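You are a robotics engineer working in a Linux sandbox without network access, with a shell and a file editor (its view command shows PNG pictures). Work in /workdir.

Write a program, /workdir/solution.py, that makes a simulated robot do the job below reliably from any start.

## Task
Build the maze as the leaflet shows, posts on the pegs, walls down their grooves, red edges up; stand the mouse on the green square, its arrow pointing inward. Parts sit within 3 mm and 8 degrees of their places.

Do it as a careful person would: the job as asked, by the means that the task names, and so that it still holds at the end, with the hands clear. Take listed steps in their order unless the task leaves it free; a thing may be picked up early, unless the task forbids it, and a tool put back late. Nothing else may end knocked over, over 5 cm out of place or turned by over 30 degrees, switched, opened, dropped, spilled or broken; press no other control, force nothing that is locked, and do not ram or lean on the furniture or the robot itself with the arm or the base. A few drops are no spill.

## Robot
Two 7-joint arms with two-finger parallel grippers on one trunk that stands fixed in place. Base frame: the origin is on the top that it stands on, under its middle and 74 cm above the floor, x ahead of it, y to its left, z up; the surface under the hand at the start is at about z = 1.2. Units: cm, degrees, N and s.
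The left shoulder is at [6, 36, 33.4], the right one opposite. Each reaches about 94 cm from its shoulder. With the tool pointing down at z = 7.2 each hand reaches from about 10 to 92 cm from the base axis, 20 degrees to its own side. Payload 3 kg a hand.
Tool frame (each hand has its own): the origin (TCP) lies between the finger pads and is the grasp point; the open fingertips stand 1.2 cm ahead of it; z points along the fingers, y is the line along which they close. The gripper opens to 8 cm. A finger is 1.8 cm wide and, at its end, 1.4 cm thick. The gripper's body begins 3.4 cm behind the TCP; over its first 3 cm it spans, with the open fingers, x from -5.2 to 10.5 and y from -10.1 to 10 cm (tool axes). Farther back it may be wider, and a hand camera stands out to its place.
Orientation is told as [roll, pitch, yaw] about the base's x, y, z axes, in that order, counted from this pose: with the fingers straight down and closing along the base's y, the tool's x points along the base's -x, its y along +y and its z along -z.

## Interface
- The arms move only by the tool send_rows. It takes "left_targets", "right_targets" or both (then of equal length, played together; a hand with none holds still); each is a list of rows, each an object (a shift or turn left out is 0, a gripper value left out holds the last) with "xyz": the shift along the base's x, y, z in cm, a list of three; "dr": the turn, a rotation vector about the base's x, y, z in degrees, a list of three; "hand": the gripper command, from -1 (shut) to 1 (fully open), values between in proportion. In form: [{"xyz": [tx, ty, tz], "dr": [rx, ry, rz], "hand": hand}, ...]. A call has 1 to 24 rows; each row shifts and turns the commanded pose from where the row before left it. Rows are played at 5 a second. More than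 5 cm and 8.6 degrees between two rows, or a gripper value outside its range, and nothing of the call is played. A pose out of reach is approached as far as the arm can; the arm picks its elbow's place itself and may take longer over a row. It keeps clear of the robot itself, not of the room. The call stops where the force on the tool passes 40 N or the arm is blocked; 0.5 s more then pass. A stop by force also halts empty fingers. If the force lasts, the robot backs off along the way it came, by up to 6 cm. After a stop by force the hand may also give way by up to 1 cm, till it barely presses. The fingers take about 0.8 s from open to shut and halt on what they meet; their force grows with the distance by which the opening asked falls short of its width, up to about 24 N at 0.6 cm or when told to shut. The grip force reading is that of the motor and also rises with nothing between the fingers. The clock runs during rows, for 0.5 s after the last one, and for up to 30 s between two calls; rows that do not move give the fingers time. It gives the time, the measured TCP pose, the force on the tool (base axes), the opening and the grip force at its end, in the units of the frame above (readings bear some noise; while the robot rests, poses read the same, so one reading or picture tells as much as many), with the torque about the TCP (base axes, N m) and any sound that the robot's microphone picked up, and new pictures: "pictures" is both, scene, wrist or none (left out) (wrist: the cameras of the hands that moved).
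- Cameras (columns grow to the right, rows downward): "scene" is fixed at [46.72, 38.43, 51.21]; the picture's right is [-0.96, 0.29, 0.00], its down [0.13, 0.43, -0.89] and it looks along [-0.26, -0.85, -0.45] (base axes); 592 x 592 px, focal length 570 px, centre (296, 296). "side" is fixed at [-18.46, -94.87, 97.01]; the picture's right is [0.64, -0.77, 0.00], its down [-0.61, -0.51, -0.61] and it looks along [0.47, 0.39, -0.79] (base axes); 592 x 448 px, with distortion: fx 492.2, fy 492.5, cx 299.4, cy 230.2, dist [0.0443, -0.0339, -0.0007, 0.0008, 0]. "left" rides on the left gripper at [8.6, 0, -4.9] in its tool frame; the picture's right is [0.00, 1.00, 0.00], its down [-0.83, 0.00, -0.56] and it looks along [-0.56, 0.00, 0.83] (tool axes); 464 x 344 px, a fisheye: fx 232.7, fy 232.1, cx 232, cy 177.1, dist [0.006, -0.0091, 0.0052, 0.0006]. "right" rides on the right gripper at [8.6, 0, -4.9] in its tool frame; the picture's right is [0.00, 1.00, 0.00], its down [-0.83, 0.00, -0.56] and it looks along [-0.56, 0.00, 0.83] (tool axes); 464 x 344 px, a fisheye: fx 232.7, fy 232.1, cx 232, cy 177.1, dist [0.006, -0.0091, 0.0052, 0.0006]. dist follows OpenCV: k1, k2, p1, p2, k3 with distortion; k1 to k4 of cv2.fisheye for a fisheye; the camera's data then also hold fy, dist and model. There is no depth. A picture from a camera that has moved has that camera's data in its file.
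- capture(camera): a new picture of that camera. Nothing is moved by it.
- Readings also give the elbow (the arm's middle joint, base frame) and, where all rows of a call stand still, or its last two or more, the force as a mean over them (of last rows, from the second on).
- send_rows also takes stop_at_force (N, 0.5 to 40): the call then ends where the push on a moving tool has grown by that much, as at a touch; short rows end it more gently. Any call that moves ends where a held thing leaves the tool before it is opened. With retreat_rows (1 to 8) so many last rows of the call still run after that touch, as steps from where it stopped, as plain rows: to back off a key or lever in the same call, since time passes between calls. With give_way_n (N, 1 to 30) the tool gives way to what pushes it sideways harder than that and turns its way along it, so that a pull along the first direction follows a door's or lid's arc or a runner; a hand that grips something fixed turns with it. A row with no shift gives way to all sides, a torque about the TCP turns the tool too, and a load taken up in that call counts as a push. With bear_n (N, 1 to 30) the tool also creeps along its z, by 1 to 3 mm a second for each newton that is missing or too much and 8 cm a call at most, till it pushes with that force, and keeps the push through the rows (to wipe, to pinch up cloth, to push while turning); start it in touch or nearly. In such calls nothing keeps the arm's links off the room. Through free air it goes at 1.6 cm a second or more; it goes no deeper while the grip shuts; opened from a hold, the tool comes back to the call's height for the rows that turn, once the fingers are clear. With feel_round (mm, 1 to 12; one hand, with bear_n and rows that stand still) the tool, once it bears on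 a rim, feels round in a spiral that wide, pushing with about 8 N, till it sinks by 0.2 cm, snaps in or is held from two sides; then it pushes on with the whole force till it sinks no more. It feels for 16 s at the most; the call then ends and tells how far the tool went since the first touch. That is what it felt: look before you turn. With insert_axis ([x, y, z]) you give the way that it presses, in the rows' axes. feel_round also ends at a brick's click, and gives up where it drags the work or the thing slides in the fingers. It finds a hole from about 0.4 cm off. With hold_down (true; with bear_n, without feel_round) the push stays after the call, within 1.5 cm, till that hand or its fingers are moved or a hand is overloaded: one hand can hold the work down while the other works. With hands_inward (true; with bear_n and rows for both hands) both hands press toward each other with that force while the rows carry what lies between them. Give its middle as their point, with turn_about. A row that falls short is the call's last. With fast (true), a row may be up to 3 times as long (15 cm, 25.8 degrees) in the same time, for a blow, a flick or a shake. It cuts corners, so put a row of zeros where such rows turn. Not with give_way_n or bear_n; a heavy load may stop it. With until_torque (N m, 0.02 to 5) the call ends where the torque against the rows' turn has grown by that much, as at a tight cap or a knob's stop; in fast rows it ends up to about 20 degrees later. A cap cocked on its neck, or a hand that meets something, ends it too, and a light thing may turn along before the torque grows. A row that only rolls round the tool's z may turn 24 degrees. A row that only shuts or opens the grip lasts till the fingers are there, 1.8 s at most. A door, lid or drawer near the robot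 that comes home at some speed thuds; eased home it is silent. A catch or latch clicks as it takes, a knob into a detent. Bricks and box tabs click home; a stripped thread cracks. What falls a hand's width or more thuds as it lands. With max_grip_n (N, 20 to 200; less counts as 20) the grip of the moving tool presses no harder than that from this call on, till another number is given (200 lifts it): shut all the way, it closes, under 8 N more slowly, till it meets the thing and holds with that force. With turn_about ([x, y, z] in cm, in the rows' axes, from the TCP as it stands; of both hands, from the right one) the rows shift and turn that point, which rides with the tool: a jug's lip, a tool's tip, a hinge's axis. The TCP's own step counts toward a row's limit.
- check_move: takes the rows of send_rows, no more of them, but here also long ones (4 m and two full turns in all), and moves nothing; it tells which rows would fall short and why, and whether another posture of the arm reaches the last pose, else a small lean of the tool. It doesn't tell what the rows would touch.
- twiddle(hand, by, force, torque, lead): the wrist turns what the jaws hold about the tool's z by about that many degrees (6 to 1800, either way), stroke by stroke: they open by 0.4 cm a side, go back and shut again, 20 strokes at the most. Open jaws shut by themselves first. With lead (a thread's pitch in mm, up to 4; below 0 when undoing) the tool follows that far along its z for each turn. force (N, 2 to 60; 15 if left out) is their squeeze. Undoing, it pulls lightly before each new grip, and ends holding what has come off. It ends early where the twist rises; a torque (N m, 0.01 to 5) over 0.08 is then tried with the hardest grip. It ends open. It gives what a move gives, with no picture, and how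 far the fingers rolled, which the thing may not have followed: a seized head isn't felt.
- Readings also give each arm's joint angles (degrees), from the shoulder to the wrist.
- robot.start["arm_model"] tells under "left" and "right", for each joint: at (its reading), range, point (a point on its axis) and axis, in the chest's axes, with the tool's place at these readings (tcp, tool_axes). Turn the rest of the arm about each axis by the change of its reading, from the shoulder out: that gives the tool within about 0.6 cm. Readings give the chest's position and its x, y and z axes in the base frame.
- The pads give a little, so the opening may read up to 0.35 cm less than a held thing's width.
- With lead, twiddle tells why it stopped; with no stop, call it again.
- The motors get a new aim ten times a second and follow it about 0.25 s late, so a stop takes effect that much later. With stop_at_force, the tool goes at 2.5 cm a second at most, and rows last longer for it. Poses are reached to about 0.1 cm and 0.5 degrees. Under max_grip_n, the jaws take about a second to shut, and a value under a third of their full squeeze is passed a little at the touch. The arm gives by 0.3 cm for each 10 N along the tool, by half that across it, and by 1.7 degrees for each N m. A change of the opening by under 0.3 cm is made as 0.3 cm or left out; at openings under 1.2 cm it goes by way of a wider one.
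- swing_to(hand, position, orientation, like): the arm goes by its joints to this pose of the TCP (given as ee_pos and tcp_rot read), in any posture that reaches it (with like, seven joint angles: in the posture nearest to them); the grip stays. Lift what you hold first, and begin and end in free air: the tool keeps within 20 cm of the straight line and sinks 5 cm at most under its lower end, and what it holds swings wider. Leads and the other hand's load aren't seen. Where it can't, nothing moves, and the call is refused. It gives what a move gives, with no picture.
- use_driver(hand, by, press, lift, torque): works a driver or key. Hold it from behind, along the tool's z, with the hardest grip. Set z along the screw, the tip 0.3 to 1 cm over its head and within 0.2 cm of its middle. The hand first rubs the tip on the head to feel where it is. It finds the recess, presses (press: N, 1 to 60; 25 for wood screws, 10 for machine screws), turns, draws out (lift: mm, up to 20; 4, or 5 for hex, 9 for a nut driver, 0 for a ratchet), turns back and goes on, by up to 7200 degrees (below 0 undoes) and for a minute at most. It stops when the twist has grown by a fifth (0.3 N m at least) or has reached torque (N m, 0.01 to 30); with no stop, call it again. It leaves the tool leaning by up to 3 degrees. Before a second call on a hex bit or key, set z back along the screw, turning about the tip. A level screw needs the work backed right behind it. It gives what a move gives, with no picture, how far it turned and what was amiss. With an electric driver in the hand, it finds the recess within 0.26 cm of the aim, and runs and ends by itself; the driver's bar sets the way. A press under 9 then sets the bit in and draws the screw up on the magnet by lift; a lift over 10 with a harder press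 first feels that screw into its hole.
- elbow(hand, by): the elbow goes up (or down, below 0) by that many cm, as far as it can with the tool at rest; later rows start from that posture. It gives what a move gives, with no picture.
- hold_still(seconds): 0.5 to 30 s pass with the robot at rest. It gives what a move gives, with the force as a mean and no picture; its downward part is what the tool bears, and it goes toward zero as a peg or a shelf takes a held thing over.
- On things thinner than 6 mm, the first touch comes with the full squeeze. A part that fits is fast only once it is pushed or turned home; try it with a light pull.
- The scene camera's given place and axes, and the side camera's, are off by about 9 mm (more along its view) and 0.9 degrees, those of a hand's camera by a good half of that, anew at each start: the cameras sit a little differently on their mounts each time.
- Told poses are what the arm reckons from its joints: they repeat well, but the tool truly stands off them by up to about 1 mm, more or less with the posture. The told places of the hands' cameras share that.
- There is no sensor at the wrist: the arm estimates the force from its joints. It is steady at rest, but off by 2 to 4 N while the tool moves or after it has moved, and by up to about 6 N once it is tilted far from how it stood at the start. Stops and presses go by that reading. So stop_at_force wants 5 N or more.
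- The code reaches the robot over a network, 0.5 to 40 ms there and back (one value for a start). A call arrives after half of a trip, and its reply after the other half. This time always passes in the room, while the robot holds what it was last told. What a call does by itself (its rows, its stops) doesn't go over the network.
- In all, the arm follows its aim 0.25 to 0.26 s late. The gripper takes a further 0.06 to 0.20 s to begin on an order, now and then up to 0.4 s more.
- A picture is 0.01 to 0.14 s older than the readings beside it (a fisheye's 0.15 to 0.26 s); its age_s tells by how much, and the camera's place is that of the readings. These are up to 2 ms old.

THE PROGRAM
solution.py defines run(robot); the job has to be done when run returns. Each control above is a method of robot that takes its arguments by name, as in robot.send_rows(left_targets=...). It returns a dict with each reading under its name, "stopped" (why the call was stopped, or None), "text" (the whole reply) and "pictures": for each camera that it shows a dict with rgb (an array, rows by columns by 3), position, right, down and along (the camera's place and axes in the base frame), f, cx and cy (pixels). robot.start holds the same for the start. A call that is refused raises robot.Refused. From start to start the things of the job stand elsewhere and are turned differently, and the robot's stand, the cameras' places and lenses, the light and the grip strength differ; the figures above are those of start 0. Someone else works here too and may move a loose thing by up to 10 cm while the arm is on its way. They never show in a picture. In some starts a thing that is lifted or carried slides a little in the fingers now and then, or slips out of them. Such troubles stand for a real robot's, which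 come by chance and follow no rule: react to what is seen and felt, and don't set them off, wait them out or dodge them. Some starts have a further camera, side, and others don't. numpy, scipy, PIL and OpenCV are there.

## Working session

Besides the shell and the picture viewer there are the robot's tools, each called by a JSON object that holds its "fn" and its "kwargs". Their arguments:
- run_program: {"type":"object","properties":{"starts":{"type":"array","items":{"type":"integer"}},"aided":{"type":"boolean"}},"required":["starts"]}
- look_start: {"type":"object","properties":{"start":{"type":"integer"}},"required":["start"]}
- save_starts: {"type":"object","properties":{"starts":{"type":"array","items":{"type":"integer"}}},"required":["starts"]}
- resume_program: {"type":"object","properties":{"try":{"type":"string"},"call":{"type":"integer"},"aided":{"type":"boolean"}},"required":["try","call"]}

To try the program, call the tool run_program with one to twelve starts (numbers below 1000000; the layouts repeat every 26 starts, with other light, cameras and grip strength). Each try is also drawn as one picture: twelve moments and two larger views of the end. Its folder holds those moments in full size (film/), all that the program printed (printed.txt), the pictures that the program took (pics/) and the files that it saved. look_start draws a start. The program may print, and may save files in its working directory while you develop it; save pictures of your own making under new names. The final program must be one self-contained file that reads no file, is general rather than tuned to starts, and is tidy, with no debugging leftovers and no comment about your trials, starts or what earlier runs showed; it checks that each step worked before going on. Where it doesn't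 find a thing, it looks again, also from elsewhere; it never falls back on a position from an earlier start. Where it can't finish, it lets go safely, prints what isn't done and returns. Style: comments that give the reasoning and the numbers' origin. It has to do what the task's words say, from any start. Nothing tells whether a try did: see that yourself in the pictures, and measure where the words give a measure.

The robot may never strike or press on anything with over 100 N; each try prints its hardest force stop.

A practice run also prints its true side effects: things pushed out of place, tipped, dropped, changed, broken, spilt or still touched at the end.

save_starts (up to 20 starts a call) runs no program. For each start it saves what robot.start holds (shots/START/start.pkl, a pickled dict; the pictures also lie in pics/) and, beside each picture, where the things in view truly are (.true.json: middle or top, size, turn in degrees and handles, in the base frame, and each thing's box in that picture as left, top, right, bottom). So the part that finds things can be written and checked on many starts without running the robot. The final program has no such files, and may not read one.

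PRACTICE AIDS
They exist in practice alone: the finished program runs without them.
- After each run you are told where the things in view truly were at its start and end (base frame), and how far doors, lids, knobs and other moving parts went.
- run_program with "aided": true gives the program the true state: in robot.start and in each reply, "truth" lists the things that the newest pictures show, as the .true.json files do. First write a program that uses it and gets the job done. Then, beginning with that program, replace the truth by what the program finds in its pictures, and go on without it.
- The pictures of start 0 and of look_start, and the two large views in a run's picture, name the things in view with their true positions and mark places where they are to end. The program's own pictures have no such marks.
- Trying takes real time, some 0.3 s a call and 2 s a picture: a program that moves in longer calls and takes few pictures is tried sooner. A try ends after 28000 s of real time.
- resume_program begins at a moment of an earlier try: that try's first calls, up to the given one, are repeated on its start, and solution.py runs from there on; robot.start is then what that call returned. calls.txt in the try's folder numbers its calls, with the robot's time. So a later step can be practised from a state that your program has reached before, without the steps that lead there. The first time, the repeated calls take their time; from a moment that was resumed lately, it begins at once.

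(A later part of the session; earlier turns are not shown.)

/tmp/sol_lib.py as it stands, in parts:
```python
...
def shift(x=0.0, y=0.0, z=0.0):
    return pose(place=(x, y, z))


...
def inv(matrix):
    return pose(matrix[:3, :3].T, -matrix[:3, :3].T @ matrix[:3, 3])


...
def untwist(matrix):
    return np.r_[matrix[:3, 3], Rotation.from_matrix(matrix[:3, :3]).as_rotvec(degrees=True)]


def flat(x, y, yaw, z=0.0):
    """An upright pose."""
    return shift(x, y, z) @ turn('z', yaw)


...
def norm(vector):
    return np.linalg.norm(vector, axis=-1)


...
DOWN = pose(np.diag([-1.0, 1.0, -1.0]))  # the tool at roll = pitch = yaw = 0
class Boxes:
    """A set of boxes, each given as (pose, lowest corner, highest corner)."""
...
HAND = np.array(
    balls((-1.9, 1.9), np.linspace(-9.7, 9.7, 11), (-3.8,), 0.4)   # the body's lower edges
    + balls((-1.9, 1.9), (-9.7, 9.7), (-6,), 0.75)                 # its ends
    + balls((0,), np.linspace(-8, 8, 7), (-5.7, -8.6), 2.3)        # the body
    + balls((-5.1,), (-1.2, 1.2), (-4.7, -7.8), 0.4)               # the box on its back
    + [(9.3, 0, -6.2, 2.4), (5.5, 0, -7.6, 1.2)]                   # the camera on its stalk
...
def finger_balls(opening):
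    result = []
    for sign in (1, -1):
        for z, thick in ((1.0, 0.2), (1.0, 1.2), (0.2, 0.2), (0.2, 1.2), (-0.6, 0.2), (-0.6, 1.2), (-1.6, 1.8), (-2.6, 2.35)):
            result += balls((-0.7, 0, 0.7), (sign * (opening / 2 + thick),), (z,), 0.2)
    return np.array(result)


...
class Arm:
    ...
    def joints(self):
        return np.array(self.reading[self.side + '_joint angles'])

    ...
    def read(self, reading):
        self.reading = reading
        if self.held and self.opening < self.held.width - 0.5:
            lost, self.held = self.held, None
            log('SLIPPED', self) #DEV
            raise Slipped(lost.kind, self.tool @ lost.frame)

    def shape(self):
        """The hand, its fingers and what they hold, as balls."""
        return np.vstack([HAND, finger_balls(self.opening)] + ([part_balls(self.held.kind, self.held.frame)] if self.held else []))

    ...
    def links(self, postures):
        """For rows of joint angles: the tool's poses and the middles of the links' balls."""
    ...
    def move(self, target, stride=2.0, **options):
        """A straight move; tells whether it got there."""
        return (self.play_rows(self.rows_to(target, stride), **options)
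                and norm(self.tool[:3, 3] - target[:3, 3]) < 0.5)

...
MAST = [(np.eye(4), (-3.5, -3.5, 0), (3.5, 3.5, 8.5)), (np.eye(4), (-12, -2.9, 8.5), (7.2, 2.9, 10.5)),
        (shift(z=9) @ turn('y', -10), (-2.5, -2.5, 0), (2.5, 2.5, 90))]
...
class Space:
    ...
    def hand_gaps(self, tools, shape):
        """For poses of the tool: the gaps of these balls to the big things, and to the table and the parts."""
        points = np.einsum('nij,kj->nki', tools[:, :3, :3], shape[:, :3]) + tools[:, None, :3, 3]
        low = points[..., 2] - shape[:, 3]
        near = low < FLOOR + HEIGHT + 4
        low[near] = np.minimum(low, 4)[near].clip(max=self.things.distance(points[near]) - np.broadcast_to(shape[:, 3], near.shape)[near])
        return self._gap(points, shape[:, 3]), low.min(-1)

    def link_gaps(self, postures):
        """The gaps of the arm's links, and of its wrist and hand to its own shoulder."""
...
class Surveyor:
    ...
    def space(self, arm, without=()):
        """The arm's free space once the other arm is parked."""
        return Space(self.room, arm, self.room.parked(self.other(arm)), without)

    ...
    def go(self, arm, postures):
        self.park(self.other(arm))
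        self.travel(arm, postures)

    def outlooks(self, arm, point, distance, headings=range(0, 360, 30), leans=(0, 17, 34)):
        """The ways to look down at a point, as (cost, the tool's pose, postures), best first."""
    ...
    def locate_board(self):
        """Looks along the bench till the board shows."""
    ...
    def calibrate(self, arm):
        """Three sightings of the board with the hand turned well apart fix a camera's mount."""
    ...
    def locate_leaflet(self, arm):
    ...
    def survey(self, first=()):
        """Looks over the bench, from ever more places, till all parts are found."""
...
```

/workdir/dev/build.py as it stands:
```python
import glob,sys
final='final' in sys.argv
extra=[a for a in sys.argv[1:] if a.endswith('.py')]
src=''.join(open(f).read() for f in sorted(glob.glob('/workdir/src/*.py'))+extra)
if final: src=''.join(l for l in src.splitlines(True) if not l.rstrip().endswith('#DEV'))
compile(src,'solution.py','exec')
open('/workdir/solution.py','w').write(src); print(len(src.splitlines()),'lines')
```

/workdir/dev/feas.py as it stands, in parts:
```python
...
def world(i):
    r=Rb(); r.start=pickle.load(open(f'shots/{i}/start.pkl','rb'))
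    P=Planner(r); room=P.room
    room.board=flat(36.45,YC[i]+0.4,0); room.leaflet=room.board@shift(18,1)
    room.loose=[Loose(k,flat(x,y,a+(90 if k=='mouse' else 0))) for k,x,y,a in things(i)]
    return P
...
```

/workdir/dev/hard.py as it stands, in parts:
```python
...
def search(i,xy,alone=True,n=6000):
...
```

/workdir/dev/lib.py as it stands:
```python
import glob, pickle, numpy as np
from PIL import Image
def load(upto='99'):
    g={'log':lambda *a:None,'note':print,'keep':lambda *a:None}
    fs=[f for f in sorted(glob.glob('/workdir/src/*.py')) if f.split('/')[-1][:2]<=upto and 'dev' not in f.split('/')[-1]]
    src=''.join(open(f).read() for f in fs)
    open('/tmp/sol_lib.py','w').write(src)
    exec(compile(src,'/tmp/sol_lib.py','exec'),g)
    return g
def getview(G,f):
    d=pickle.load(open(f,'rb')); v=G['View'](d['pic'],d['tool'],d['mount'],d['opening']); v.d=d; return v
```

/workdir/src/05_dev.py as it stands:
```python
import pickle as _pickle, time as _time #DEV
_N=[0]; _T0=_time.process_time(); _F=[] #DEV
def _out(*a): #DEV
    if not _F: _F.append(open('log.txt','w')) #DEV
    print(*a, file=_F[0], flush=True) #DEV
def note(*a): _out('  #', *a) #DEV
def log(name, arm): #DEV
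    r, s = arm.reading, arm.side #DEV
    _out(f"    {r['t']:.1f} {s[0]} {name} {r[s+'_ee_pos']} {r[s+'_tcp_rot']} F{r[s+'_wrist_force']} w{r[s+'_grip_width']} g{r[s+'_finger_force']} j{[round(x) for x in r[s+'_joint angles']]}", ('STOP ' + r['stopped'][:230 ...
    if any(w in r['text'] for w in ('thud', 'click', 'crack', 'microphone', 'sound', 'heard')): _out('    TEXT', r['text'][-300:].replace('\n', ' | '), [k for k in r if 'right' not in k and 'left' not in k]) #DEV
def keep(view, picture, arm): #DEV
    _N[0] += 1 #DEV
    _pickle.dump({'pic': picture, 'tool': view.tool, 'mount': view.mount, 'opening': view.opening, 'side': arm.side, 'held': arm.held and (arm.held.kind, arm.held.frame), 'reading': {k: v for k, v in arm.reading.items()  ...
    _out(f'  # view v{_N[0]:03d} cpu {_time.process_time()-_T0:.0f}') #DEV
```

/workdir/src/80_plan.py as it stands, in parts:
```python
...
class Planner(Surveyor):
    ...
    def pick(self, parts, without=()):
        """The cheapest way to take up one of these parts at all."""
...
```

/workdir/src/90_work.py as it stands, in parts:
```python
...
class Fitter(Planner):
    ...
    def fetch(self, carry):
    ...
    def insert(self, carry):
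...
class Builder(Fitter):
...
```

View /tmp/m.png

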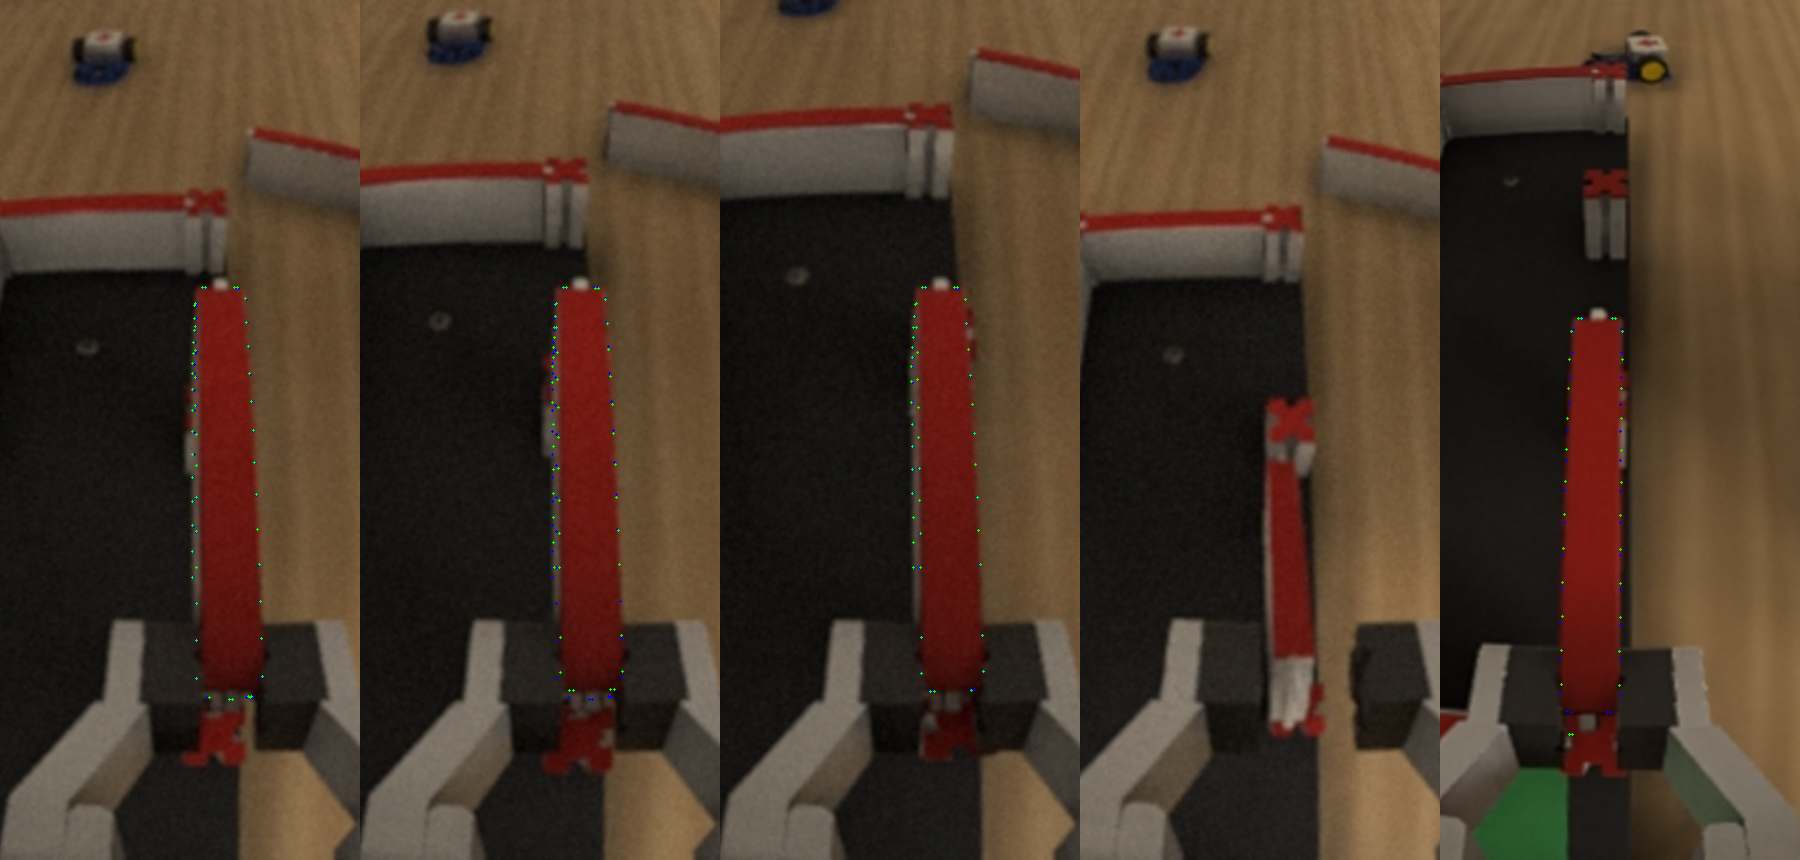

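```bash
cd /workdir; cat > dev/t13.py <<'E'
import sys,re; sys.path.insert(0,'dev')
from feas import *
seen=set(); out=[]
for f in sorted(glob.glob('runs/013_start*/log.txt')):
    i=int(f.split('start')[1].split('/')[0]); P=world(i); P.room.loose=[]
    for l in open(f):
        m=re.search(r'REFUSED swing (\w+) (\[.*?\]) (\[.*?\])',l)
        if not m: continue
        side,A,B=m.group(1),np.array(eval(m.group(2))),np.array(eval(m.group(3)))
        key=(i,side,tuple(A//15),tuple(B//25))
        if key in seen: continue
        seen.add(key)
        arm=[a for a in P.arms if a.side==side][0]; sp=P.space(arm)
        Q=np.linspace(A,B,25); T,M=arm.links(Q)
        sp.furniture=Boxes(MAST)
        big,small=sp.hand_gaps(T,np.vstack([HAND,finger_balls(2)])); lk=sp.link_gaps(Q)
        pl=T[:,:3,3]; 
        print(i,side,A.astype(int),B.astype(int),'hand %.1f/%.1f@%d link %.1f/%.1f@%d'%(big[-1],big.min(),big.argmin(),lk[-1],lk.min(),lk.argmin()),'astray %.0f sink %.1f'%(norm(pl-np.linspace(pl[0],pl[-1],25)).max(),min(pl[0,2],pl[-1,2])-pl[:,2].min()))
        out.append((i,side,A.tolist(),B.tolist()))
pickle.dump(out,open('/tmp/ref.pkl','wb'))
E
python dev/t13.py
```

```text
12 right [-113   20   83  162  126  -25  -70] [-69 -20 104 155  45  28 -96] hand 18.9/5.4@0 link 12.3/4.3@0 astray 15 sink 0.0
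12 right [-86  13  96 148  92  -2 -87] [-72 -16 105 156  38  25 -91] hand 18.8/16.8@10 link 12.1/12.1@24 astray 5 sink 0.0
12 right [-41   8 -12 156   5  16 -53] [-33  -2  25 150  77 -16 -22] hand 17.6/10.6@0 link 14.0/13.8@0 astray 5 sink 0.0
12 right [ -7   8  13 150  70 -11 -18] [ 12  16  44 145 153 -25 -11] hand 11.4/11.4@24 link 13.0/13.0@24 astray 5 sink 0.1
12 right [ -7   8  13 150  70 -11 -18] [ -5   1  50 150  74   8  36] hand 22.9/14.9@5 link 14.0/13.8@0 astray 4 sink 0.0
12 right [ -7   8  13 150  70 -11 -18] [ -7  -3  52 149  78  11  33] hand 22.6/14.8@5 link 14.0/13.8@0 astray 4 sink 0.0
12 right [ -7   8  13 150  70 -11 -18] [ -8 -20  45 144  86  24  30] hand 19.0/13.3@9 link 12.7/12.7@24 astray 4 sink 0.0
12 right [ -7   8  13 150  70 -11 -18] [ -8 -30  47 143  91  33  28] hand 23.1/13.4@8 link 11.7/11.7@24 astray 6 sink 0.0
21 right [  28  -21 -104  158  127  -27  -95] [  44   21  -69  150   43   29 -153] hand 22.4/4.5@0 link 12.6/6.7@0 astray 16 sink 0.0
21 right [  28  -21 -104  158  127  -27  -95] [  42   18  -67  151   39   27 -150] hand 22.1/4.5@0 link 12.9/6.7@0 astray 16 sink 0.0
21 right [  28  -21 -104  158  127  -27  -95] [  43   10  -84  143   99    4 -131] hand 25.0/4.5@0 link 13.7/6.7@0 astray 7 sink 0.0
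21 right [  28  -21 -104  158  127  -27  -95] [  37    5  -80  144   89    0 -125] hand 25.2/4.5@0 link 13.9/6.7@0 astray 7 sink 0.0
21 right [  34   -5  -87  139   92    8 -125] [  32   13  -59  152   28   24 -142] hand 22.0/19.7@0 link 13.4/13.4@24 astray 5 sink 0.0
21 left [ 41  42  21  83 -11  54 -36] [ 56  66  33  55 -33  67 -95] hand 4.4/4.4@24 link 3.1/3.1@24 astray 2 sink 0.0
21 left [ 41  42  21  83 -11  54 -36] [ 60  64  24  55 -24  65 -98] hand 5.0/5.0@24 link 3.2/3.2@24 astray 1 sink 0.0
21 left [ 41  42  21  83 -11  54 -36] [ 50  66  40  58 -22  64 -68] hand 5.4/5.4@24 link 5.5/5.5@24 astray 2 sink 0.0
21 left [ 41  42  21  83 -11  54 -36] [ 60  60  18  59   1  59 -75] hand 6.8/6.8@24 link 5.7/5.7@24 astray 1 sink 0.0
21 left [ 48  58  39  52 -27  74 -67] [ 44  81  70  52 -70  80 -87] hand 4.8/4.8@24 link 4.6/4.6@24 astray 2 sink 0.0
21 left [ 48  58  39  52 -27  74 -67] [ 59  18 -10 137   7  26  89] hand 22.6/3.5@6 link 12.9/8.5@6 astray 9 sink 0.0
21 left [ -8  14  80  94   8  56 -19] [ 52  68  44  57 -43  69 -90] hand 2.3/2.3@24 link 1.5/1.5@24 astray 11 sink 0.0
21 left [ 32  46  56  66   1  60 -63] [ 60  62  25  58 -25  64 -96] hand 3.4/2.8@9 link 1.7/1.7@24 astray 2 sink 0.0
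21 left [ 44  64  39  48 -20  59 -83] [  66   60   14   59  -14   62 -100] hand 3.2/3.2@24 link 1.1/1.1@24 astray 2 sink 0.0
3 right [ 24  35  33 113 -43  47 -51] [  -8    7   11  142 -111   -8 -107] hand 17.8/11.3@14 link 13.8/11.2@0 astray 10 sink 0.0
3 right [  7  10  15 139 -78  16 -92] [ -11    3   -5  154 -108  -11 -138] hand 17.1/13.6@1 link 11.0/11.0@24 astray 3 sink 0.0
3 right [  7  10  15 139 -78  16 -92] [   4    3  -18  144 -112  -16 -136] hand 17.0/13.0@5 link 14.0/13.7@0 astray 3 sink 0.0
3 right [  7  10  15 139 -78  16 -92] [   4    6   -8  128 -116  -12 -122] hand 8.5/8.5@24 link 13.9/13.7@0 astray 3 sink 0.0
3 right [-77 -10  95 133 116  24  41] [-108   10   69  156  154  -22   75] hand 6.4/6.4@24 link 5.4/5.4@24 astray 16 sink 0.0
3 right [-77 -10  95 133 116  24  41] [-105    9   66  156  157  -22   72] hand 6.1/6.1@24 link 5.3/5.3@24 astray 16 sink 0.0
3 right [-77 -10  95 133 116  24  41] [-85   7  83 134 147   2  51] hand 12.9/7.4@0 link 13.8/13.7@0 astray 3 sink 0.0
3 right [-90   9  89 135 141   0  57] [-113   12   76  157  148  -23   83] hand 6.3/6.3@24 link 4.9/4.9@24 astray 6 sink 0.0
3 right [-124    4   58  160   -2   27 -164] [-67   0  45 159 -79  -1 -37] hand 17.8/17.8@24 link 3.9/3.8@22 astray 7 sink 0.0
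3 right [-74  13  56 150 -69   7 -48] [ -32    4   45  161 -154  -16   77] hand 2.4/2.4@24 link 3.1/3.1@24 astray 8 sink 0.0
3 right [ -50   17   57  145 -104   -4   12] [ -36    5   50  160 -156  -16   80] hand 2.9/2.9@24 link 3.1/3.1@24 astray 3 sink 0.0
4 right [ 52  38  -1  92  46  30 105] [ 49  34  30 118 -21  26 -29] hand 0.6/0.6@24 link 9.3/6.6@17 astray 3 sink 0.0
4 right [ 56  29   9 109  14  27  36] [ 55  32  24 119 -13  25 -34] hand 0.9/0.9@24 link 8.6/6.4@11 astray 1 sink 0.0
4 right [ 43  43  28 100 -23  25   6] [ 40  38  39 117 -33  29 -21] hand 0.5/0.5@24 link 9.6/6.9@5 astray 1 sink 0.0
4 right [ 45  38  29  93 -17  35 -12] [ 38  39  41 117 -36  30 -19] hand 0.6/0.6@24 link 9.8/4.2@4 astray 1 sink 0.0
4 right [ 54  30  12 114  -6  41 -38] [ 65  30  15 119  -2  24 -42] hand 0.5/0.5@24 link 7.8/7.2@16 astray 1 sink 0.1
4 left [  8  23  57 131  64  27  26] [-16  16  81 167 143 -26  42] hand 0.1/0.1@24 link 0.1/0.1@24 astray 7 sink 1.3
4 left [  8  23  57 131  64  27  26] [-14  14  77 166 147 -25  37] hand 0.3/0.3@24 link 0.4/0.4@24 astray 8 sink 1.2
4 left [  5  24  68 138 116   4  26] [-11  13  73 165 151 -24  32] hand 0.5/0.5@24 link 0.8/0.8@24 astray 4 sink 0.8
4 left [  4  26  72 141 145 -10  22] [ -7  11  68 165 155 -23  27] hand 0.1/0.1@24 link 0.8/0.8@24 astray 2 sink 0.4
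4 left [  5  14  64 138 146  -8  27] [ -2  10  62 164 159 -23  22] hand 0.4/0.4@24 link 1.5/1.5@24 astray 2 sink 0.2
4 left [  9   8  55 136 152  -7  21] [  4   8  54 164 162 -22  17] hand 0.3/0.3@24 link 2.0/2.0@24 astray 3 sink 0.0
4 right [ 52  38   0  92  46  30 105] [ 48  34  31 118 -22  26 -28] hand 0.6/0.6@24 link 9.3/6.5@17 astray 3 sink 0.0
4 right [ 52  38   0  92  46  30 105] [ 52  33  28 118 -18  26 -31] hand 0.0/0.0@24 link 8.5/5.7@17 astray 3 sink 0.0
4 right [43 47 21 92 -4 26 39] [ 43  37  37 118 -30  28 -23] hand -0.1/-0.1@24 link 9.3/6.9@13 astray 2 sink 0.0
4 right [ 53  33  18 109 -10  25   2] [ 58  32  22 119 -10  25 -36] hand 0.2/0.2@24 link 7.9/6.1@4 astray 0 sink 0.0
4 right [ 54  27   9 122  -6  35 -29] [ 61  31  19 119  -6  24 -39] hand 0.2/0.2@24 link 7.9/7.9@24 astray 1 sink 0.0
4 right [ 49  31  22 104 -11  41 -28] [ 35  41  45 116 -41  31 -16] hand 0.2/0.2@24 link 9.2/5.8@3 astray 2 sink 0.0
4 left [ -57  -18   69  155 -107    4  -55] [ -57  -18   97  166 -144  -25  -55] hand 0.8/0.8@24 link 0.3/0.3@24 astray 5 sink 0.3
4 left [ -57  -18   69  155 -107    4  -55] [ -59  -16  100  166 -148  -25  -50] hand 0.2/0.2@24 link 0.1/0.1@24 astray 6 sink 0.4
4 left [ -52   -8   88  151 -117   -9  -58] [ -61  -15  103  165 -152  -24  -45] hand 0.4/0.4@24 link 0.4/0.4@24 astray 2 sink 0.1
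4 left [ -51   -3  100  147 -127  -15  -53] [ -64  -13  107  165 -155  -23  -40] hand 0.1/0.1@24 link 0.4/0.4@24 astray 2 sink 0.0
4 left [-21  -3  71 138  23 -10 -15] [ -4  10  64 164 157 -23  24] hand 0.7/0.7@24 link 1.5/1.5@24 astray 10 sink 0.0
4 right [ 43  37  13 110  -6  16  -7] [ 61  31  19 119  -6  24 -39] hand 0.2/0.2@24 link 7.9/7.8@20 astray 2 sink 0.0
4 right [ 59  30   8  99   9  28 -30] [ 65  30  15 119  -2  24 -42] hand 0.5/0.5@24 link 7.8/3.6@11 astray 1 sink 0.0
4 left [ -50   -3   98  148 -125  -16  -55] [ -64  -13  107  165 -155  -23  -40] hand 0.1/0.1@24 link 0.4/0.4@24 astray 2 sink 0.0
4 left [-22  -3  71 139  14 -10  -8] [ -7  11  68 165 155 -23  27] hand 0.1/0.1@24 link 0.8/0.8@24 astray 11 sink 0.0
4 right [ 56  38  -6  92  50  32 103] [ 53  33  27 119 -16  25 -32] hand 0.0/0.0@24 link 8.1/6.0@17 astray 3 sink 0.0
4 right [ 56  38  -6  92  50  32 103] [ 49  34  30 118 -21  26 -29] hand 0.6/0.6@24 link 9.3/6.6@18 astray 3 sink 0.0
4 right [ 60  28   4 109  18  27  34] [ 59  31  21 119  -9  25 -37] hand 0.3/0.3@24 link 7.9/5.8@12 astray 1 sink 0.0
4 right [ 47  42  24 101 -19  24   3] [ 44  36  36 118 -28  27 -24] hand -0.1/-0.1@24 link 9.2/6.4@4 astray 1 sink 0.0
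4 right [ 47  36   9 110  -2  16 -10] [ 65  30  15 119  -2  24 -42] hand 0.5/0.5@24 link 7.8/7.3@20 astray 2 sink 0.0
4 left [-26  -3  77 137  25 -10 -17] [ -7  11  68 165 155 -23  27] hand 0.1/0.1@24 link 0.8/0.8@24 astray 10 sink 0.0
4 right [ 56  38  -5  92  50  31 104] [ 55  32  24 119 -13  25 -34] hand 0.9/0.9@24 link 8.6/5.9@17 astray 3 sink 0.0
4 right [46 47 18 92 -1 27 37] [ 46  35  33 118 -25  27 -26] hand 0.6/0.5@17 link 9.5/6.6@13 astray 1 sink 0.0
4 right [ 58  27   6 122  -1  36 -32] [ 65  30  15 119  -2  24 -42] hand 0.5/0.5@24 link 7.8/7.8@24 astray 1 sink 0.0
4 right [ 52  30  19 104  -6  41 -31] [ 38  39  41 117 -36  30 -19] hand 0.6/0.6@24 link 9.8/5.4@3 astray 2 sink 0.0
4 left [ -44   -4   92  148 -122  -16  -59] [ -64  -13  107  165 -155  -23  -40] hand 0.1/0.1@24 link 0.4/0.4@24 astray 2 sink 0.0
4 left [-21  -3  71 138  16 -10  -9] [ -7  11  68 165 155 -23  27] hand 0.1/0.1@24 link 0.8/0.8@24 astray 11 sink 0.0
4 right [ 52  38  -1  92  46  30 106] [ 52  33  28 118 -18  26 -31] hand 0.0/0.0@24 link 8.5/5.9@17 astray 3 sink 0.0
```

```bash
cd /workdir; cat > dev/x3.py <<'E'

def run(robot):
    P = Planner(robot); P.room.board = flat(36.45, -48.6, 0); P.room.leaflet = P.room.board @ shift(18, 1)
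    right, left = P.arms
    def raw(arm, B):
        tool = arm.links(np.array(B, float))[0][0]
        angles = Rotation.from_matrix((tool @ DOWN)[:3, :3]).as_euler('xyz', degrees=True)
        A = arm.joints.round().astype(int).tolist()
        try:
            arm.read(robot.swing_to(hand=arm.side, position=tool[:3, 3].tolist(), orientation=angles.tolist(), like=list(map(float, B))))
            print(arm.side, A, B, 'OK', arm.joints.round().astype(int).tolist())
            return True
        except robot.Refused as e:
            print(arm.side, A, B, 'REFUSED', e)
    for arm in P.arms:
        x, _, z = arm.tool[:3, 3]; arm.move(shift(x=min(50 - x, 0), z=max(38 - z, 0)) @ arm.tool, 4)
    for arm, A, Bs in ((right, [-7, 8, 13, 150, 70, -11, -18], [[12, 16, 44, 145, 153, -25, -11], [-5, 1, 50, 150, 74, 8, 36], [-8, -30, 47, 143, 91, 33, 28]]),
                       (right, [7, 10, 15, 139, -78, 16, -92], [[-11, 3, -5, 154, -108, -11, -138], [4, 3, -18, 144, -112, -16, -136]]),
                       (right, [-41, 8, -12, 156, 5, 16, -53], [[-33, -2, 25, 150, 77, -16, -22]]),
                       (right, [56, 29, 9, 109, 14, 27, 36], [[55, 32, 24, 119, -13, 25, -34]]),
                       (left, [41, 42, 21, 83, -11, 54, -36], [[56, 66, 33, 55, -33, 67, -95], [60, 60, 18, 59, 1, 59, -75], [50, 66, 40, 58, -22, 64, -68]]),
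                       (left, [8, 23, 57, 131, 64, 27, 26], [[-16, 16, 81, 167, 143, -26, 42]])):
        for B in Bs:
            try:
                P.go(arm, [np.array(A, float)])
            except Failed as e:
                print('cannot get to', A, e); break
            if not raw(arm, B):
                tool = arm.links(np.array(B, float))[0][0]
                row = {'xyz': (tool[:3, 3] - arm.tool[:3, 3]).tolist(), 'dr': untwist(tool @ inv(arm.tool))[3:].tolist()}
                print('    check:', robot.check_move(**{arm.side + '_targets': [row]})['text'])
E
python dev/build.py dev/x3.py
```

```text
1574 lines
```

{"fn": "run_program", "kwargs": {"starts": [21]}}

```text
start 21: the program ran to its end; ended at 70 s after 37 calls; force stops 0; side effects: none; picture: runs/014_start21/film.png
truly, at the start (base frame, cm): maze post middle [23.2, -80.8, 1.8], turned 0.0 degrees; maze post middle [32.4, -20.4, 1.8], turned -19.0 degrees; maze post middle [22.5, -74.8, 1.8], turned 48.0 degrees; maze post middle [45.6, -9.3, 1.8], turned -161.0 degrees; maze post middle [6.3, -61.0, 1.8], turned -112.0 degrees; maze post middle [22.5, -16.2, 1.8], turned 68.0 degrees; maze wall middle [7.4, -10.4, 1.8], turned 83.0 degrees; maze wall middle [33.6, -72.9, 1.8], turned -164.0 degrees; maze wall middle [42.6, -25.6, 1.8], turned 3.0 degrees; maze wall middle [40.1, -84.3, 1.8], turned 114.0 degrees; maze wall middle [60.0, -17.3, 1.8], turned -144.0 degrees; maze wall middle [53.9, -73.1, 1.8], turned -162.0 degrees; maze wall middle [17.4, -20.6, 1.8], turned -73.0 degrees; maze wall middle [53.8, -81.2, 1.8], turned -37.0 degrees; maze wall middle [35.4, -15.3, 1.8], turned 4.0 degrees; robot mouse middle [7.9, -73.1, 1.1], turned -42.0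 degrees
truly, at the end (base frame, cm): maze post middle [23.2, -80.8, 1.8], turned 0.0 degrees; maze post middle [32.4, -20.4, 1.8], turned -19.0 degrees; maze post middle [22.5, -74.8, 1.8], turned 48.0 degrees; maze post middle [45.6, -9.3, 1.8], turned -161.0 degrees; maze post middle [6.3, -61.0, 1.8], turned -112.0 degrees; maze post middle [22.5, -16.2, 1.8], turned 68.0 degrees; maze wall middle [7.4, -10.4, 1.8], turned 83.0 degrees; maze wall middle [33.6, -72.9, 1.8], turned -164.0 degrees; maze wall middle [42.6, -25.6, 1.8], turned 3.0 degrees; maze wall middle [40.1, -84.3, 1.8], turned 114.0 degrees; maze wall middle [60.0, -17.3, 1.8], turned -144.0 degrees; maze wall middle [53.9, -73.1, 1.8], turned -162.0 degrees; maze wall middle [17.4, -20.6, 1.8], turned -73.0 degrees; maze wall middle [53.8, -81.2, 1.8], turned -37.0 degrees; maze wall middle [35.4, -15.3, 1.8], turned 4.0 degrees; robot mouse middle [7.9, -73.1, 1.1], turned -42.0 degrees
right [-7, 8, 12, 151, 65, -11, -14] [12, 16, 44, 145, 153, -25, -11] OK [9, 17, 48, 145, 150, -25, -8]
right [-7, 9, 14, 148, 80, -11, -28] [-5, 1, 50, 150, 74, 8, 36] OK [1, 1, 44, 150, 74, 8, 35]
right [-6, 8, 12, 151, 67, -11, -15] [-8, -30, 47, 143, 91, 33, 28] OK [-6, -29, 46, 143, 90, 31, 28]
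right [6, 10, 16, 139, -78, 16, -92] [-11, 3, -5, 154, -108, -11, -138] OK [-13, 3, -3, 153, -110, -11, -136]
right [8, 10, 14, 139, -78, 16, -92] [4, 3, -18, 144, -112, -16, -136] OK [-1, 3, -13, 144, -114, -16, -134]
right [-38, 8, -15, 156, 6, 16, -54] [-33, -2, 25, 150, 77, -16, -22] OK [-22, -2, 14, 150, 76, -16, -21]
right [56, 29, 8, 109, 14, 27, 36] [55, 32, 24, 119, -13, 25, -34] OK [54, 32, 25, 119, -16, 25, -32]
left [40, 42, 22, 84, -11, 54, -36] [56, 66, 33, 55, -33, 67, -95] REFUSED it found no way there; nothing moved
    check: left hand would fall short: row 1 (row 1: the arm would meet the other arm; short by 3.7 cm and 13.0 degrees; no clear posture reaches the last pose from here; it does with the tool turned by [-15.0, 0.0, 0.0] degrees about the base axes)
left [41, 42, 22, 83, -12, 54, -36] [60, 60, 18, 59, 1, 59, -75] REFUSED it found no way there; nothing moved
    check: every row is in reach
left [41, 42, 22, 83, -12, 54, -36] [50, 66, 40, 58, -22, 64, -68] REFUSED it found no way there; nothing moved
    check: left hand would fall short: row 1 (row 1: the arm would meet the other arm; short by 2.0 cm and 4.0 degrees; no clear posture reaches the last pose from here; it does with the tool turned by [-24.0, -16.0, 8.0] degrees about the base axes)
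left [8, 23, 58, 131, 64, 27, 26] [-16, 16, 81, 167, 143, -26, 42] REFUSED it found no way there; nothing moved
    check: left hand would fall short: row 1 (row 1: joint 4 at its end (1 is at the shoulder); short by 15.1 cm and 37.0 degrees; no clear posture reaches the last pose from here; it does with the tool turned by [14.0, -4.0, -2.0] degrees about the base axes)
```

```bash
cd /workdir; cat > dev/x4.py <<'E'

def run(robot):
    P = Builder(robot)
    right, left = P.arms
    def raw(arm, B):
        tool = arm.links(np.array(B, float))[0][0]
        angles = Rotation.from_matrix((tool @ DOWN)[:3, :3]).as_euler('xyz', degrees=True)
        A = arm.joints.round(1).tolist()
        try:
            arm.read(robot.swing_to(hand=arm.side, position=tool[:3, 3].tolist(), orientation=angles.tolist(), like=list(map(float, B))))
            note('SW', bool(arm.held), A, np.round(B, 1).tolist(), 'OK', arm.joints.round(1).tolist())
            return True
        except robot.Refused as e:
            note('SW', bool(arm.held), A, np.round(B, 1).tolist(), 'REFUSED', e)
    arm = P.locate_board(); P.calibrate(arm); P.locate_leaflet(arm); P.survey()
    dice = np.random.default_rng(1)
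    def wander(n):
        space = P.space(right); k = 0
        while k < n:
            B = np.clip(right.joints + dice.normal(0, 1, 7) * [15, 12, 20, 10, 35, 18, 40], right.range[:, 0] + 10, right.range[:, 1] - 10)
            Q = np.linspace(right.joints, B, 15); T = right.links(Q)[0]
            big, small = space.hand_gaps(T, right.shape())
            if big[1:].min() > 4 and small[3:].min() > 4 and space.link_gaps(Q)[1:].min() > 4 and T[-1, 2, 3] < 35 and T[-1, 2, 2] < -0.55 and abs(B[4]) < 120 and B[3] > 90:
                pl = T[:, :3, 3]
                if norm(pl - np.linspace(pl[0], pl[-1], 15)).max() < 14 and pl[:, 2].min() > min(pl[0, 2], pl[-1, 2]) - 2:
                    raw(right, B); k += 1
    carry = P.pick([p for p in P.room.loose if p.kind == 'wall' and p.frame[1, 3] < -10])
    P.fetch(carry)
    for A, Bs in (([-7, 8, 13, 150, 70, -11, -18], [[12, 16, 44, 145, 153, -25, -11], [-5, 1, 50, 150, 74, 8, 36], [-8, -30, 47, 143, 91, 33, 28]]),
                       ([7, 10, 15, 139, -78, 16, -92], [[-11, 3, -5, 154, -108, -11, -138], [4, 3, -18, 144, -112, -16, -136]]),
                       ([-41, 8, -12, 156, 5, 16, -53], [[-33, -2, 25, 150, 77, -16, -22]])):
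        for B in Bs:
            try:
                P.go(right, [np.array(A, float)])
            except Failed as e:
                note('cannot get to', A, e); break
            raw(right, B)
    wander(120)
E
python dev/build.py dev/x4.py
```

```text
1581 lines
```

{"fn": "run_program", "kwargs": {"starts": [6]}}

```text
start 6: the simulator could not run this start; take another
```

```bash
cd /workdir; ls runs | tail -3; ls runs/015* 2>/dev/null | head; grep -c SW runs/015*/log.txt; tail -5 runs/015*/log.txt | cut -c1-250
```

```text
013_start4
014_start21
015_start6
log.txt
pics
printed.txt
solution.py
v001.pkl
v002.pkl
v003.pkl
v004.pkl
v005.pkl
v006.pkl
5
  # SW True [6.3, 10.1, 15.8, 138.9, -78.4, 16.3, -91.5] [-11, 3, -5, 154, -108, -11, -138] REFUSED it found no way there; nothing moved
    68.1 r swing(0) [53.56, -13.26, 16.01] [7.0, 29.8, -171.6] F[-0.3, -3.1, -1.3] w0.97 g21.5 j[6, 10, 16, 139, -78, 16, -92] 
  # SW True [6.3, 10.1, 15.8, 138.9, -78.4, 16.3, -91.5] [4, 3, -18, 144, -112, -16, -136] REFUSED it found no way there; nothing moved
    70.1 r swing(32) [49.56, -50.83, 11.32] [2.2, 13.7, 79.5] F[1.2, 6.1, 0.0] w0.97 g22.4 j[-16, 10, -1, 143, -28, 30, -72] STOP stopped (right hand): the force on the tool passed its limit at 53 N (the readings are from after the stop); the command
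  # cannot get to [-41, 8, -12, 156, 5, 16, -53] the right arm was stopped in a swing: stopped (right hand): the force on the tool passed its limit at 53 N (the readings are from after the stop); the commanded pose is now the measured one
```

```bash
cd /workdir; grep SW runs/015*/log.txt | cut -c1-200; cat >> src/05_dev.py <<'E'
import faulthandler as _fh, signal as _sig #DEV
_W=open('watchdog.txt','w') if __name__!='devlib' else None #DEV
_fh.dump_traceback_later(2700, exit=True, file=_W) #DEV
def _cpu(*a): raise RuntimeError('cpu watchdog') #DEV
try: _sig.signal(_sig.SIGPROF,_cpu); _sig.setitimer(_sig.ITIMER_PROF,900) #DEV
except Exception as _e: print('no cpu watchdog',_e) #DEV
E
python - <<'E'
s=open('/workdir/dev/x4.py').read()
s=s.replace("        while k < n:\n","        for _ in range(4000):\n            if k >= n: break\n")
i=s.index("    for A, Bs in"); s=s[:i]+"    P.go(right, P.outlooks(right, (35, -25), 25)[0][2])\n    wander(110)\n"
open('/workdir/dev/x4.py','w').write(s)
E
tail -12 dev/x4.py; python dev/build.py dev/x4.py
```

```text
  # SW True [-7.5, 7.8, 13.0, 151.1, 65.0, -11.1, -13.6] [12, 16, 44, 145, 153, -25, -11] REFUSED it found no way there; nothing moved
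  # SW True [-6.6, 7.8, 12.2, 151.0, 65.4, -11.2, -13.6] [-5, 1, 50, 150, 74, 8, 36] REFUSED it found no way there; nothing moved
  # SW True [-6.6, 7.8, 12.2, 151.0, 65.4, -11.2, -13.6] [-8, -30, 47, 143, 91, 33, 28] REFUSED it found no way there; nothing moved
  # SW True [6.3, 10.1, 15.8, 138.9, -78.4, 16.3, -91.5] [-11, 3, -5, 154, -108, -11, -138] REFUSED it found no way there; nothing moved
  # SW True [6.3, 10.1, 15.8, 138.9, -78.4, 16.3, -91.5] [4, 3, -18, 144, -112, -16, -136] REFUSED it found no way there; nothing moved
            if k >= n: break
            B = np.clip(right.joints + dice.normal(0, 1, 7) * [15, 12, 20, 10, 35, 18, 40], right.range[:, 0] + 10, right.range[:, 1] - 10)
            Q = np.linspace(right.joints, B, 15); T = right.links(Q)[0]
            big, small = space.hand_gaps(T, right.shape())
            if big[1:].min() > 4 and small[3:].min() > 4 and space.link_gaps(Q)[1:].min() > 4 and T[-1, 2, 3] < 35 and T[-1, 2, 2] < -0.55 and abs(B[4]) < 120 and B[3] > 90:
                pl = T[:, :3, 3]
                if norm(pl - np.linspace(pl[0], pl[-1], 15)).max() < 14 and pl[:, 2].min() > min(pl[0, 2], pl[-1, 2]) - 2:
                    raw(right, B); k += 1
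    carry = P.pick([p for p in P.room.loose if p.kind == 'wall' and p.frame[1, 3] < -10])
    P.fetch(carry)
    P.go(right, P.outlooks(right, (35, -25), 25)[0][2])
    wander(110)
1580 lines
```

{"fn": "run_program", "kwargs": {"starts": [3]}}

```text
start 3: the program ran to its end; ended at 247 s after 154 calls; force stops 0; side effects: mz wall7 is still touched; picture: runs/016_start3/film.png
truly, at the start (base frame, cm): maze post middle [41.2, -63.4, 1.8], turned -50.0 degrees; maze post middle [24.4, -12.2, 1.8], turned -148.0 degrees; maze post middle [39.3, -68.0, 1.8], turned 151.0 degrees; maze post middle [15.4, -2.8, 1.8], turned 150.0 degrees; maze post middle [18.8, -60.3, 1.8], turned -123.0 degrees; maze post middle [35.0, 5.9, 1.8], turned -99.0 degrees; maze wall middle [64.6, -8.7, 1.8], turned 9.0 degrees; maze wall middle [39.0, -77.2, 1.8], turned -3.0 degrees; maze wall middle [49.6, 2.2, 1.8], turned 49.0 degrees; maze wall middle [13.1, -73.1, 1.8], turned 48.0 degrees; maze wall middle [57.9, -17.7, 1.8], turned 27.0 degrees; maze wall middle [53.0, -72.4, 1.8], turned -102.0 degrees; maze wall middle [17.2, -20.8, 1.8], turned -122.0 degrees; maze wall middle [32.3, -86.3, 1.8], turned 27.0 degrees; maze wall middle [25.3, 0.9, 1.8], turned 28.0 degrees; robot mouse middle [21.3, -66.8, 1.1], turned -81.0 degrees
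truly, at the end (base frame, cm): maze post middle [41.2, -63.4, 1.8], turned -50.0 degrees; maze post middle [24.4, -12.2, 1.8], turned -148.0 degrees; maze post middle [39.3, -68.0, 1.8], turned 151.0 degrees; maze post middle [15.4, -2.8, 1.8], turned 150.0 degrees; maze post middle [18.8, -60.3, 1.8], turned -123.0 degrees; maze post middle [35.0, 5.9, 1.8], turned -99.0 degrees; maze wall middle [64.6, -8.7, 1.8], turned 9.0 degrees; maze wall middle [39.0, -77.2, 1.8], turned -3.0 degrees; maze wall middle [49.6, 2.2, 1.8], turned 49.0 degrees; maze wall middle [13.1, -73.1, 1.8], turned 48.0 degrees; maze wall middle [57.9, -17.7, 1.8], turned 27.0 degrees; maze wall middle [53.0, -72.4, 1.8], turned -102.0 degrees; maze wall middle [17.2, -20.8, 1.8], turned -122.0 degrees; maze wall middle [0.9, -83.8, 25.0], turned 35.0 degrees; maze wall middle [25.3, 0.9, 1.8], turned 28.0 degrees; robot mouse middle [21.3, -66.8, 1.1], turned -81.0 degrees
```

```bash
cd /workdir; cat runs/016_start3/printed.txt; cat > dev/t14.py <<'E'
import sys,re; sys.path.insert(0,'dev')
from feas import *
P=world(3); rows=[]
def feats(arm,A,B):
    T=arm.links(np.linspace(A,B,25))[0]; R=T[:,:3,:3]
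    up=R[0].T@Z  # the thing's up at the start, in the tool
    lean=np.degrees(np.arccos(np.clip((R@up)[:,2],-1,1)))
    tilt=np.degrees(np.arccos(np.clip(-R[:,2,2],-1,1)))
    return 'lean end %.0f max %.0f | tilt %.0f %.0f max %.0f'%(lean[-1],lean.max(),tilt[0],tilt[-1],tilt.max()), lean[-1], lean.max()
for l in open('runs/016_start3/log.txt'):
    m=re.search(r'SW (\w+) (\[.*?\]) (\[.*?\]) (\w+)',l)
    if m:
        A,B=np.array(eval(m.group(2))),np.array(eval(m.group(3)))
        rows.append((m.group(4),)+feats(P.arms[0],A,B)+(A.round(),B.round()))
print(len(rows),sum(r[0]=='OK' for r in rows))
for r in sorted(rows,key=lambda r:r[3]): 
    if r[0]!='OK' or r[3]>25: print(r[0],r[1])
for i,side,A,B in pickle.load(open('/tmp/ref.pkl','rb'))[:33]:
    print(i,side,feats([a for a in P.arms if a.side==side][0],np.array(A),np.array(B))[0])
E
python dev/t14.py
```

```text
110 106
OK lean end 26 max 26 | tilt 20 18 max 20
OK lean end 28 max 28 | tilt 14 30 max 30
OK lean end 28 max 28 | tilt 12 27 max 27
OK lean end 28 max 28 | tilt 18 16 max 18
OK lean end 28 max 28 | tilt 42 31 max 42
OK lean end 28 max 28 | tilt 23 14 max 23
OK lean end 28 max 28 | tilt 29 32 max 32
OK lean end 28 max 28 | tilt 40 31 max 40
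OK lean end 28 max 28 | tilt 5 30 max 30
OK lean end 29 max 29 | tilt 49 42 max 49
OK lean end 29 max 29 | tilt 34 9 max 34
OK lean end 29 max 29 | tilt 35 28 max 35
OK lean end 29 max 29 | tilt 7 23 max 23
OK lean end 31 max 31 | tilt 27 54 max 54
OK lean end 31 max 31 | tilt 24 25 max 25
OK lean end 32 max 32 | tilt 36 21 max 36
OK lean end 32 max 32 | tilt 48 17 max 48
OK lean end 32 max 32 | tilt 51 48 max 51
OK lean end 32 max 32 | tilt 23 23 max 23
OK lean end 33 max 33 | tilt 30 7 max 30
OK lean end 34 max 34 | tilt 28 48 max 48
OK lean end 34 max 34 | tilt 48 55 max 55
OK lean end 35 max 35 | tilt 34 25 max 34
OK lean end 35 max 35 | tilt 17 49 max 49
OK lean end 35 max 35 | tilt 51 51 max 51
OK lean end 36 max 36 | tilt 18 29 max 29
OK lean end 36 max 36 | tilt 23 53 max 53
OK lean end 36 max 36 | tilt 40 20 max 40
OK lean end 37 max 37 | tilt 10 35 max 35
OK lean end 38 max 38 | tilt 30 45 max 45
REFUSED lean end 39 max 39 | tilt 51 44 max 51
OK lean end 39 max 39 | tilt 53 27 max 53
OK lean end 39 max 39 | tilt 41 4 max 41
REFUSED lean end 40 max 40 | tilt 38 38 max 41
OK lean end 40 max 40 | tilt 31 42 max 42
OK lean end 41 max 41 | tilt 29 47 max 47
OK lean end 43 max 43 | tilt 38 44 max 44
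OK lean end 45 max 45 | tilt 23 47 max 47
OK lean end 47 max 47 | tilt 20 27 max 27
OK lean end 47 max 47 | tilt 49 37 max 49
OK lean end 48 max 48 | tilt 36 35 max 36
OK lean end 50 max 50 | tilt 27 23 max 27
OK lean end 50 max 50 | tilt 32 29 max 32
OK lean end 52 max 52 | tilt 40 18 max 40
OK lean end 53 max 53 | tilt 21 40 max 40
OK lean end 56 max 56 | tilt 47 23 max 47
OK lean end 57 max 57 | tilt 54 48 max 54
OK lean end 58 max 58 | tilt 50 20 max 50
OK lean end 60 max 60 | tilt 23 37 max 37
REFUSED lean end 66 max 66 | tilt 41 48 max 48
OK lean end 68 max 68 | tilt 56 51 max 56
REFUSED lean end 85 max 85 | tilt 38 47 max 47
12 right lean end 1 max 21 | tilt 0 1 max 21
12 right lean end 35 max 35 | tilt 35 1 max 35
12 right lean end 39 max 39 | tilt 0 39 max 39
12 right lean end 27 max 27 | tilt 27 1 max 27
12 right lean end 39 max 39 | tilt 27 28 max 28
12 right lean end 40 max 40 | tilt 27 31 max 31
12 right lean end 50 max 50 | tilt 27 47 max 47
12 right lean end 54 max 54 | tilt 27 53 max 53
21 right lean end 1 max 25 | tilt 1 0 max 26
21 right lean end 1 max 25 | tilt 1 0 max 26
21 right lean end 36 max 36 | tilt 1 37 max 37
21 right lean end 35 max 35 | tilt 1 35 max 35
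21 right lean end 43 max 43 | tilt 43 0 max 43
21 left lean end 6 max 6 | tilt 6 0 max 6
21 left lean end 6 max 6 | tilt 6 0 max 6
21 left lean end 10 max 10 | tilt 6 16 max 16
21 left lean end 11 max 11 | tilt 6 17 max 17
21 left lean end 7 max 7 | tilt 8 0 max 8
21 left lean end 7 max 9 | tilt 8 1 max 8
21 left lean end 34 max 34 | tilt 34 1 max 35
21 left lean end 44 max 44 | tilt 44 1 max 44
21 left lean end 23 max 23 | tilt 23 1 max 23
3 right lean end 19 max 21 | tilt 12 30 max 32
3 right lean end 15 max 15 | tilt 30 22 max 30
3 right lean end 16 max 16 | tilt 30 30 max 32
3 right lean end 23 max 23 | tilt 30 42 max 42
3 right lean end 56 max 56 | tilt 56 0 max 56
3 right lean end 56 max 56 | tilt 56 0 max 56
3 right lean end 37 max 37 | tilt 56 47 max 57
3 right lean end 45 max 45 | tilt 46 0 max 46
3 right lean end 26 max 26 | tilt 9 21 max 21
3 right lean end 25 max 25 | tilt 20 10 max 22
3 right lean end 26 max 26 | tilt 30 10 max 30
```

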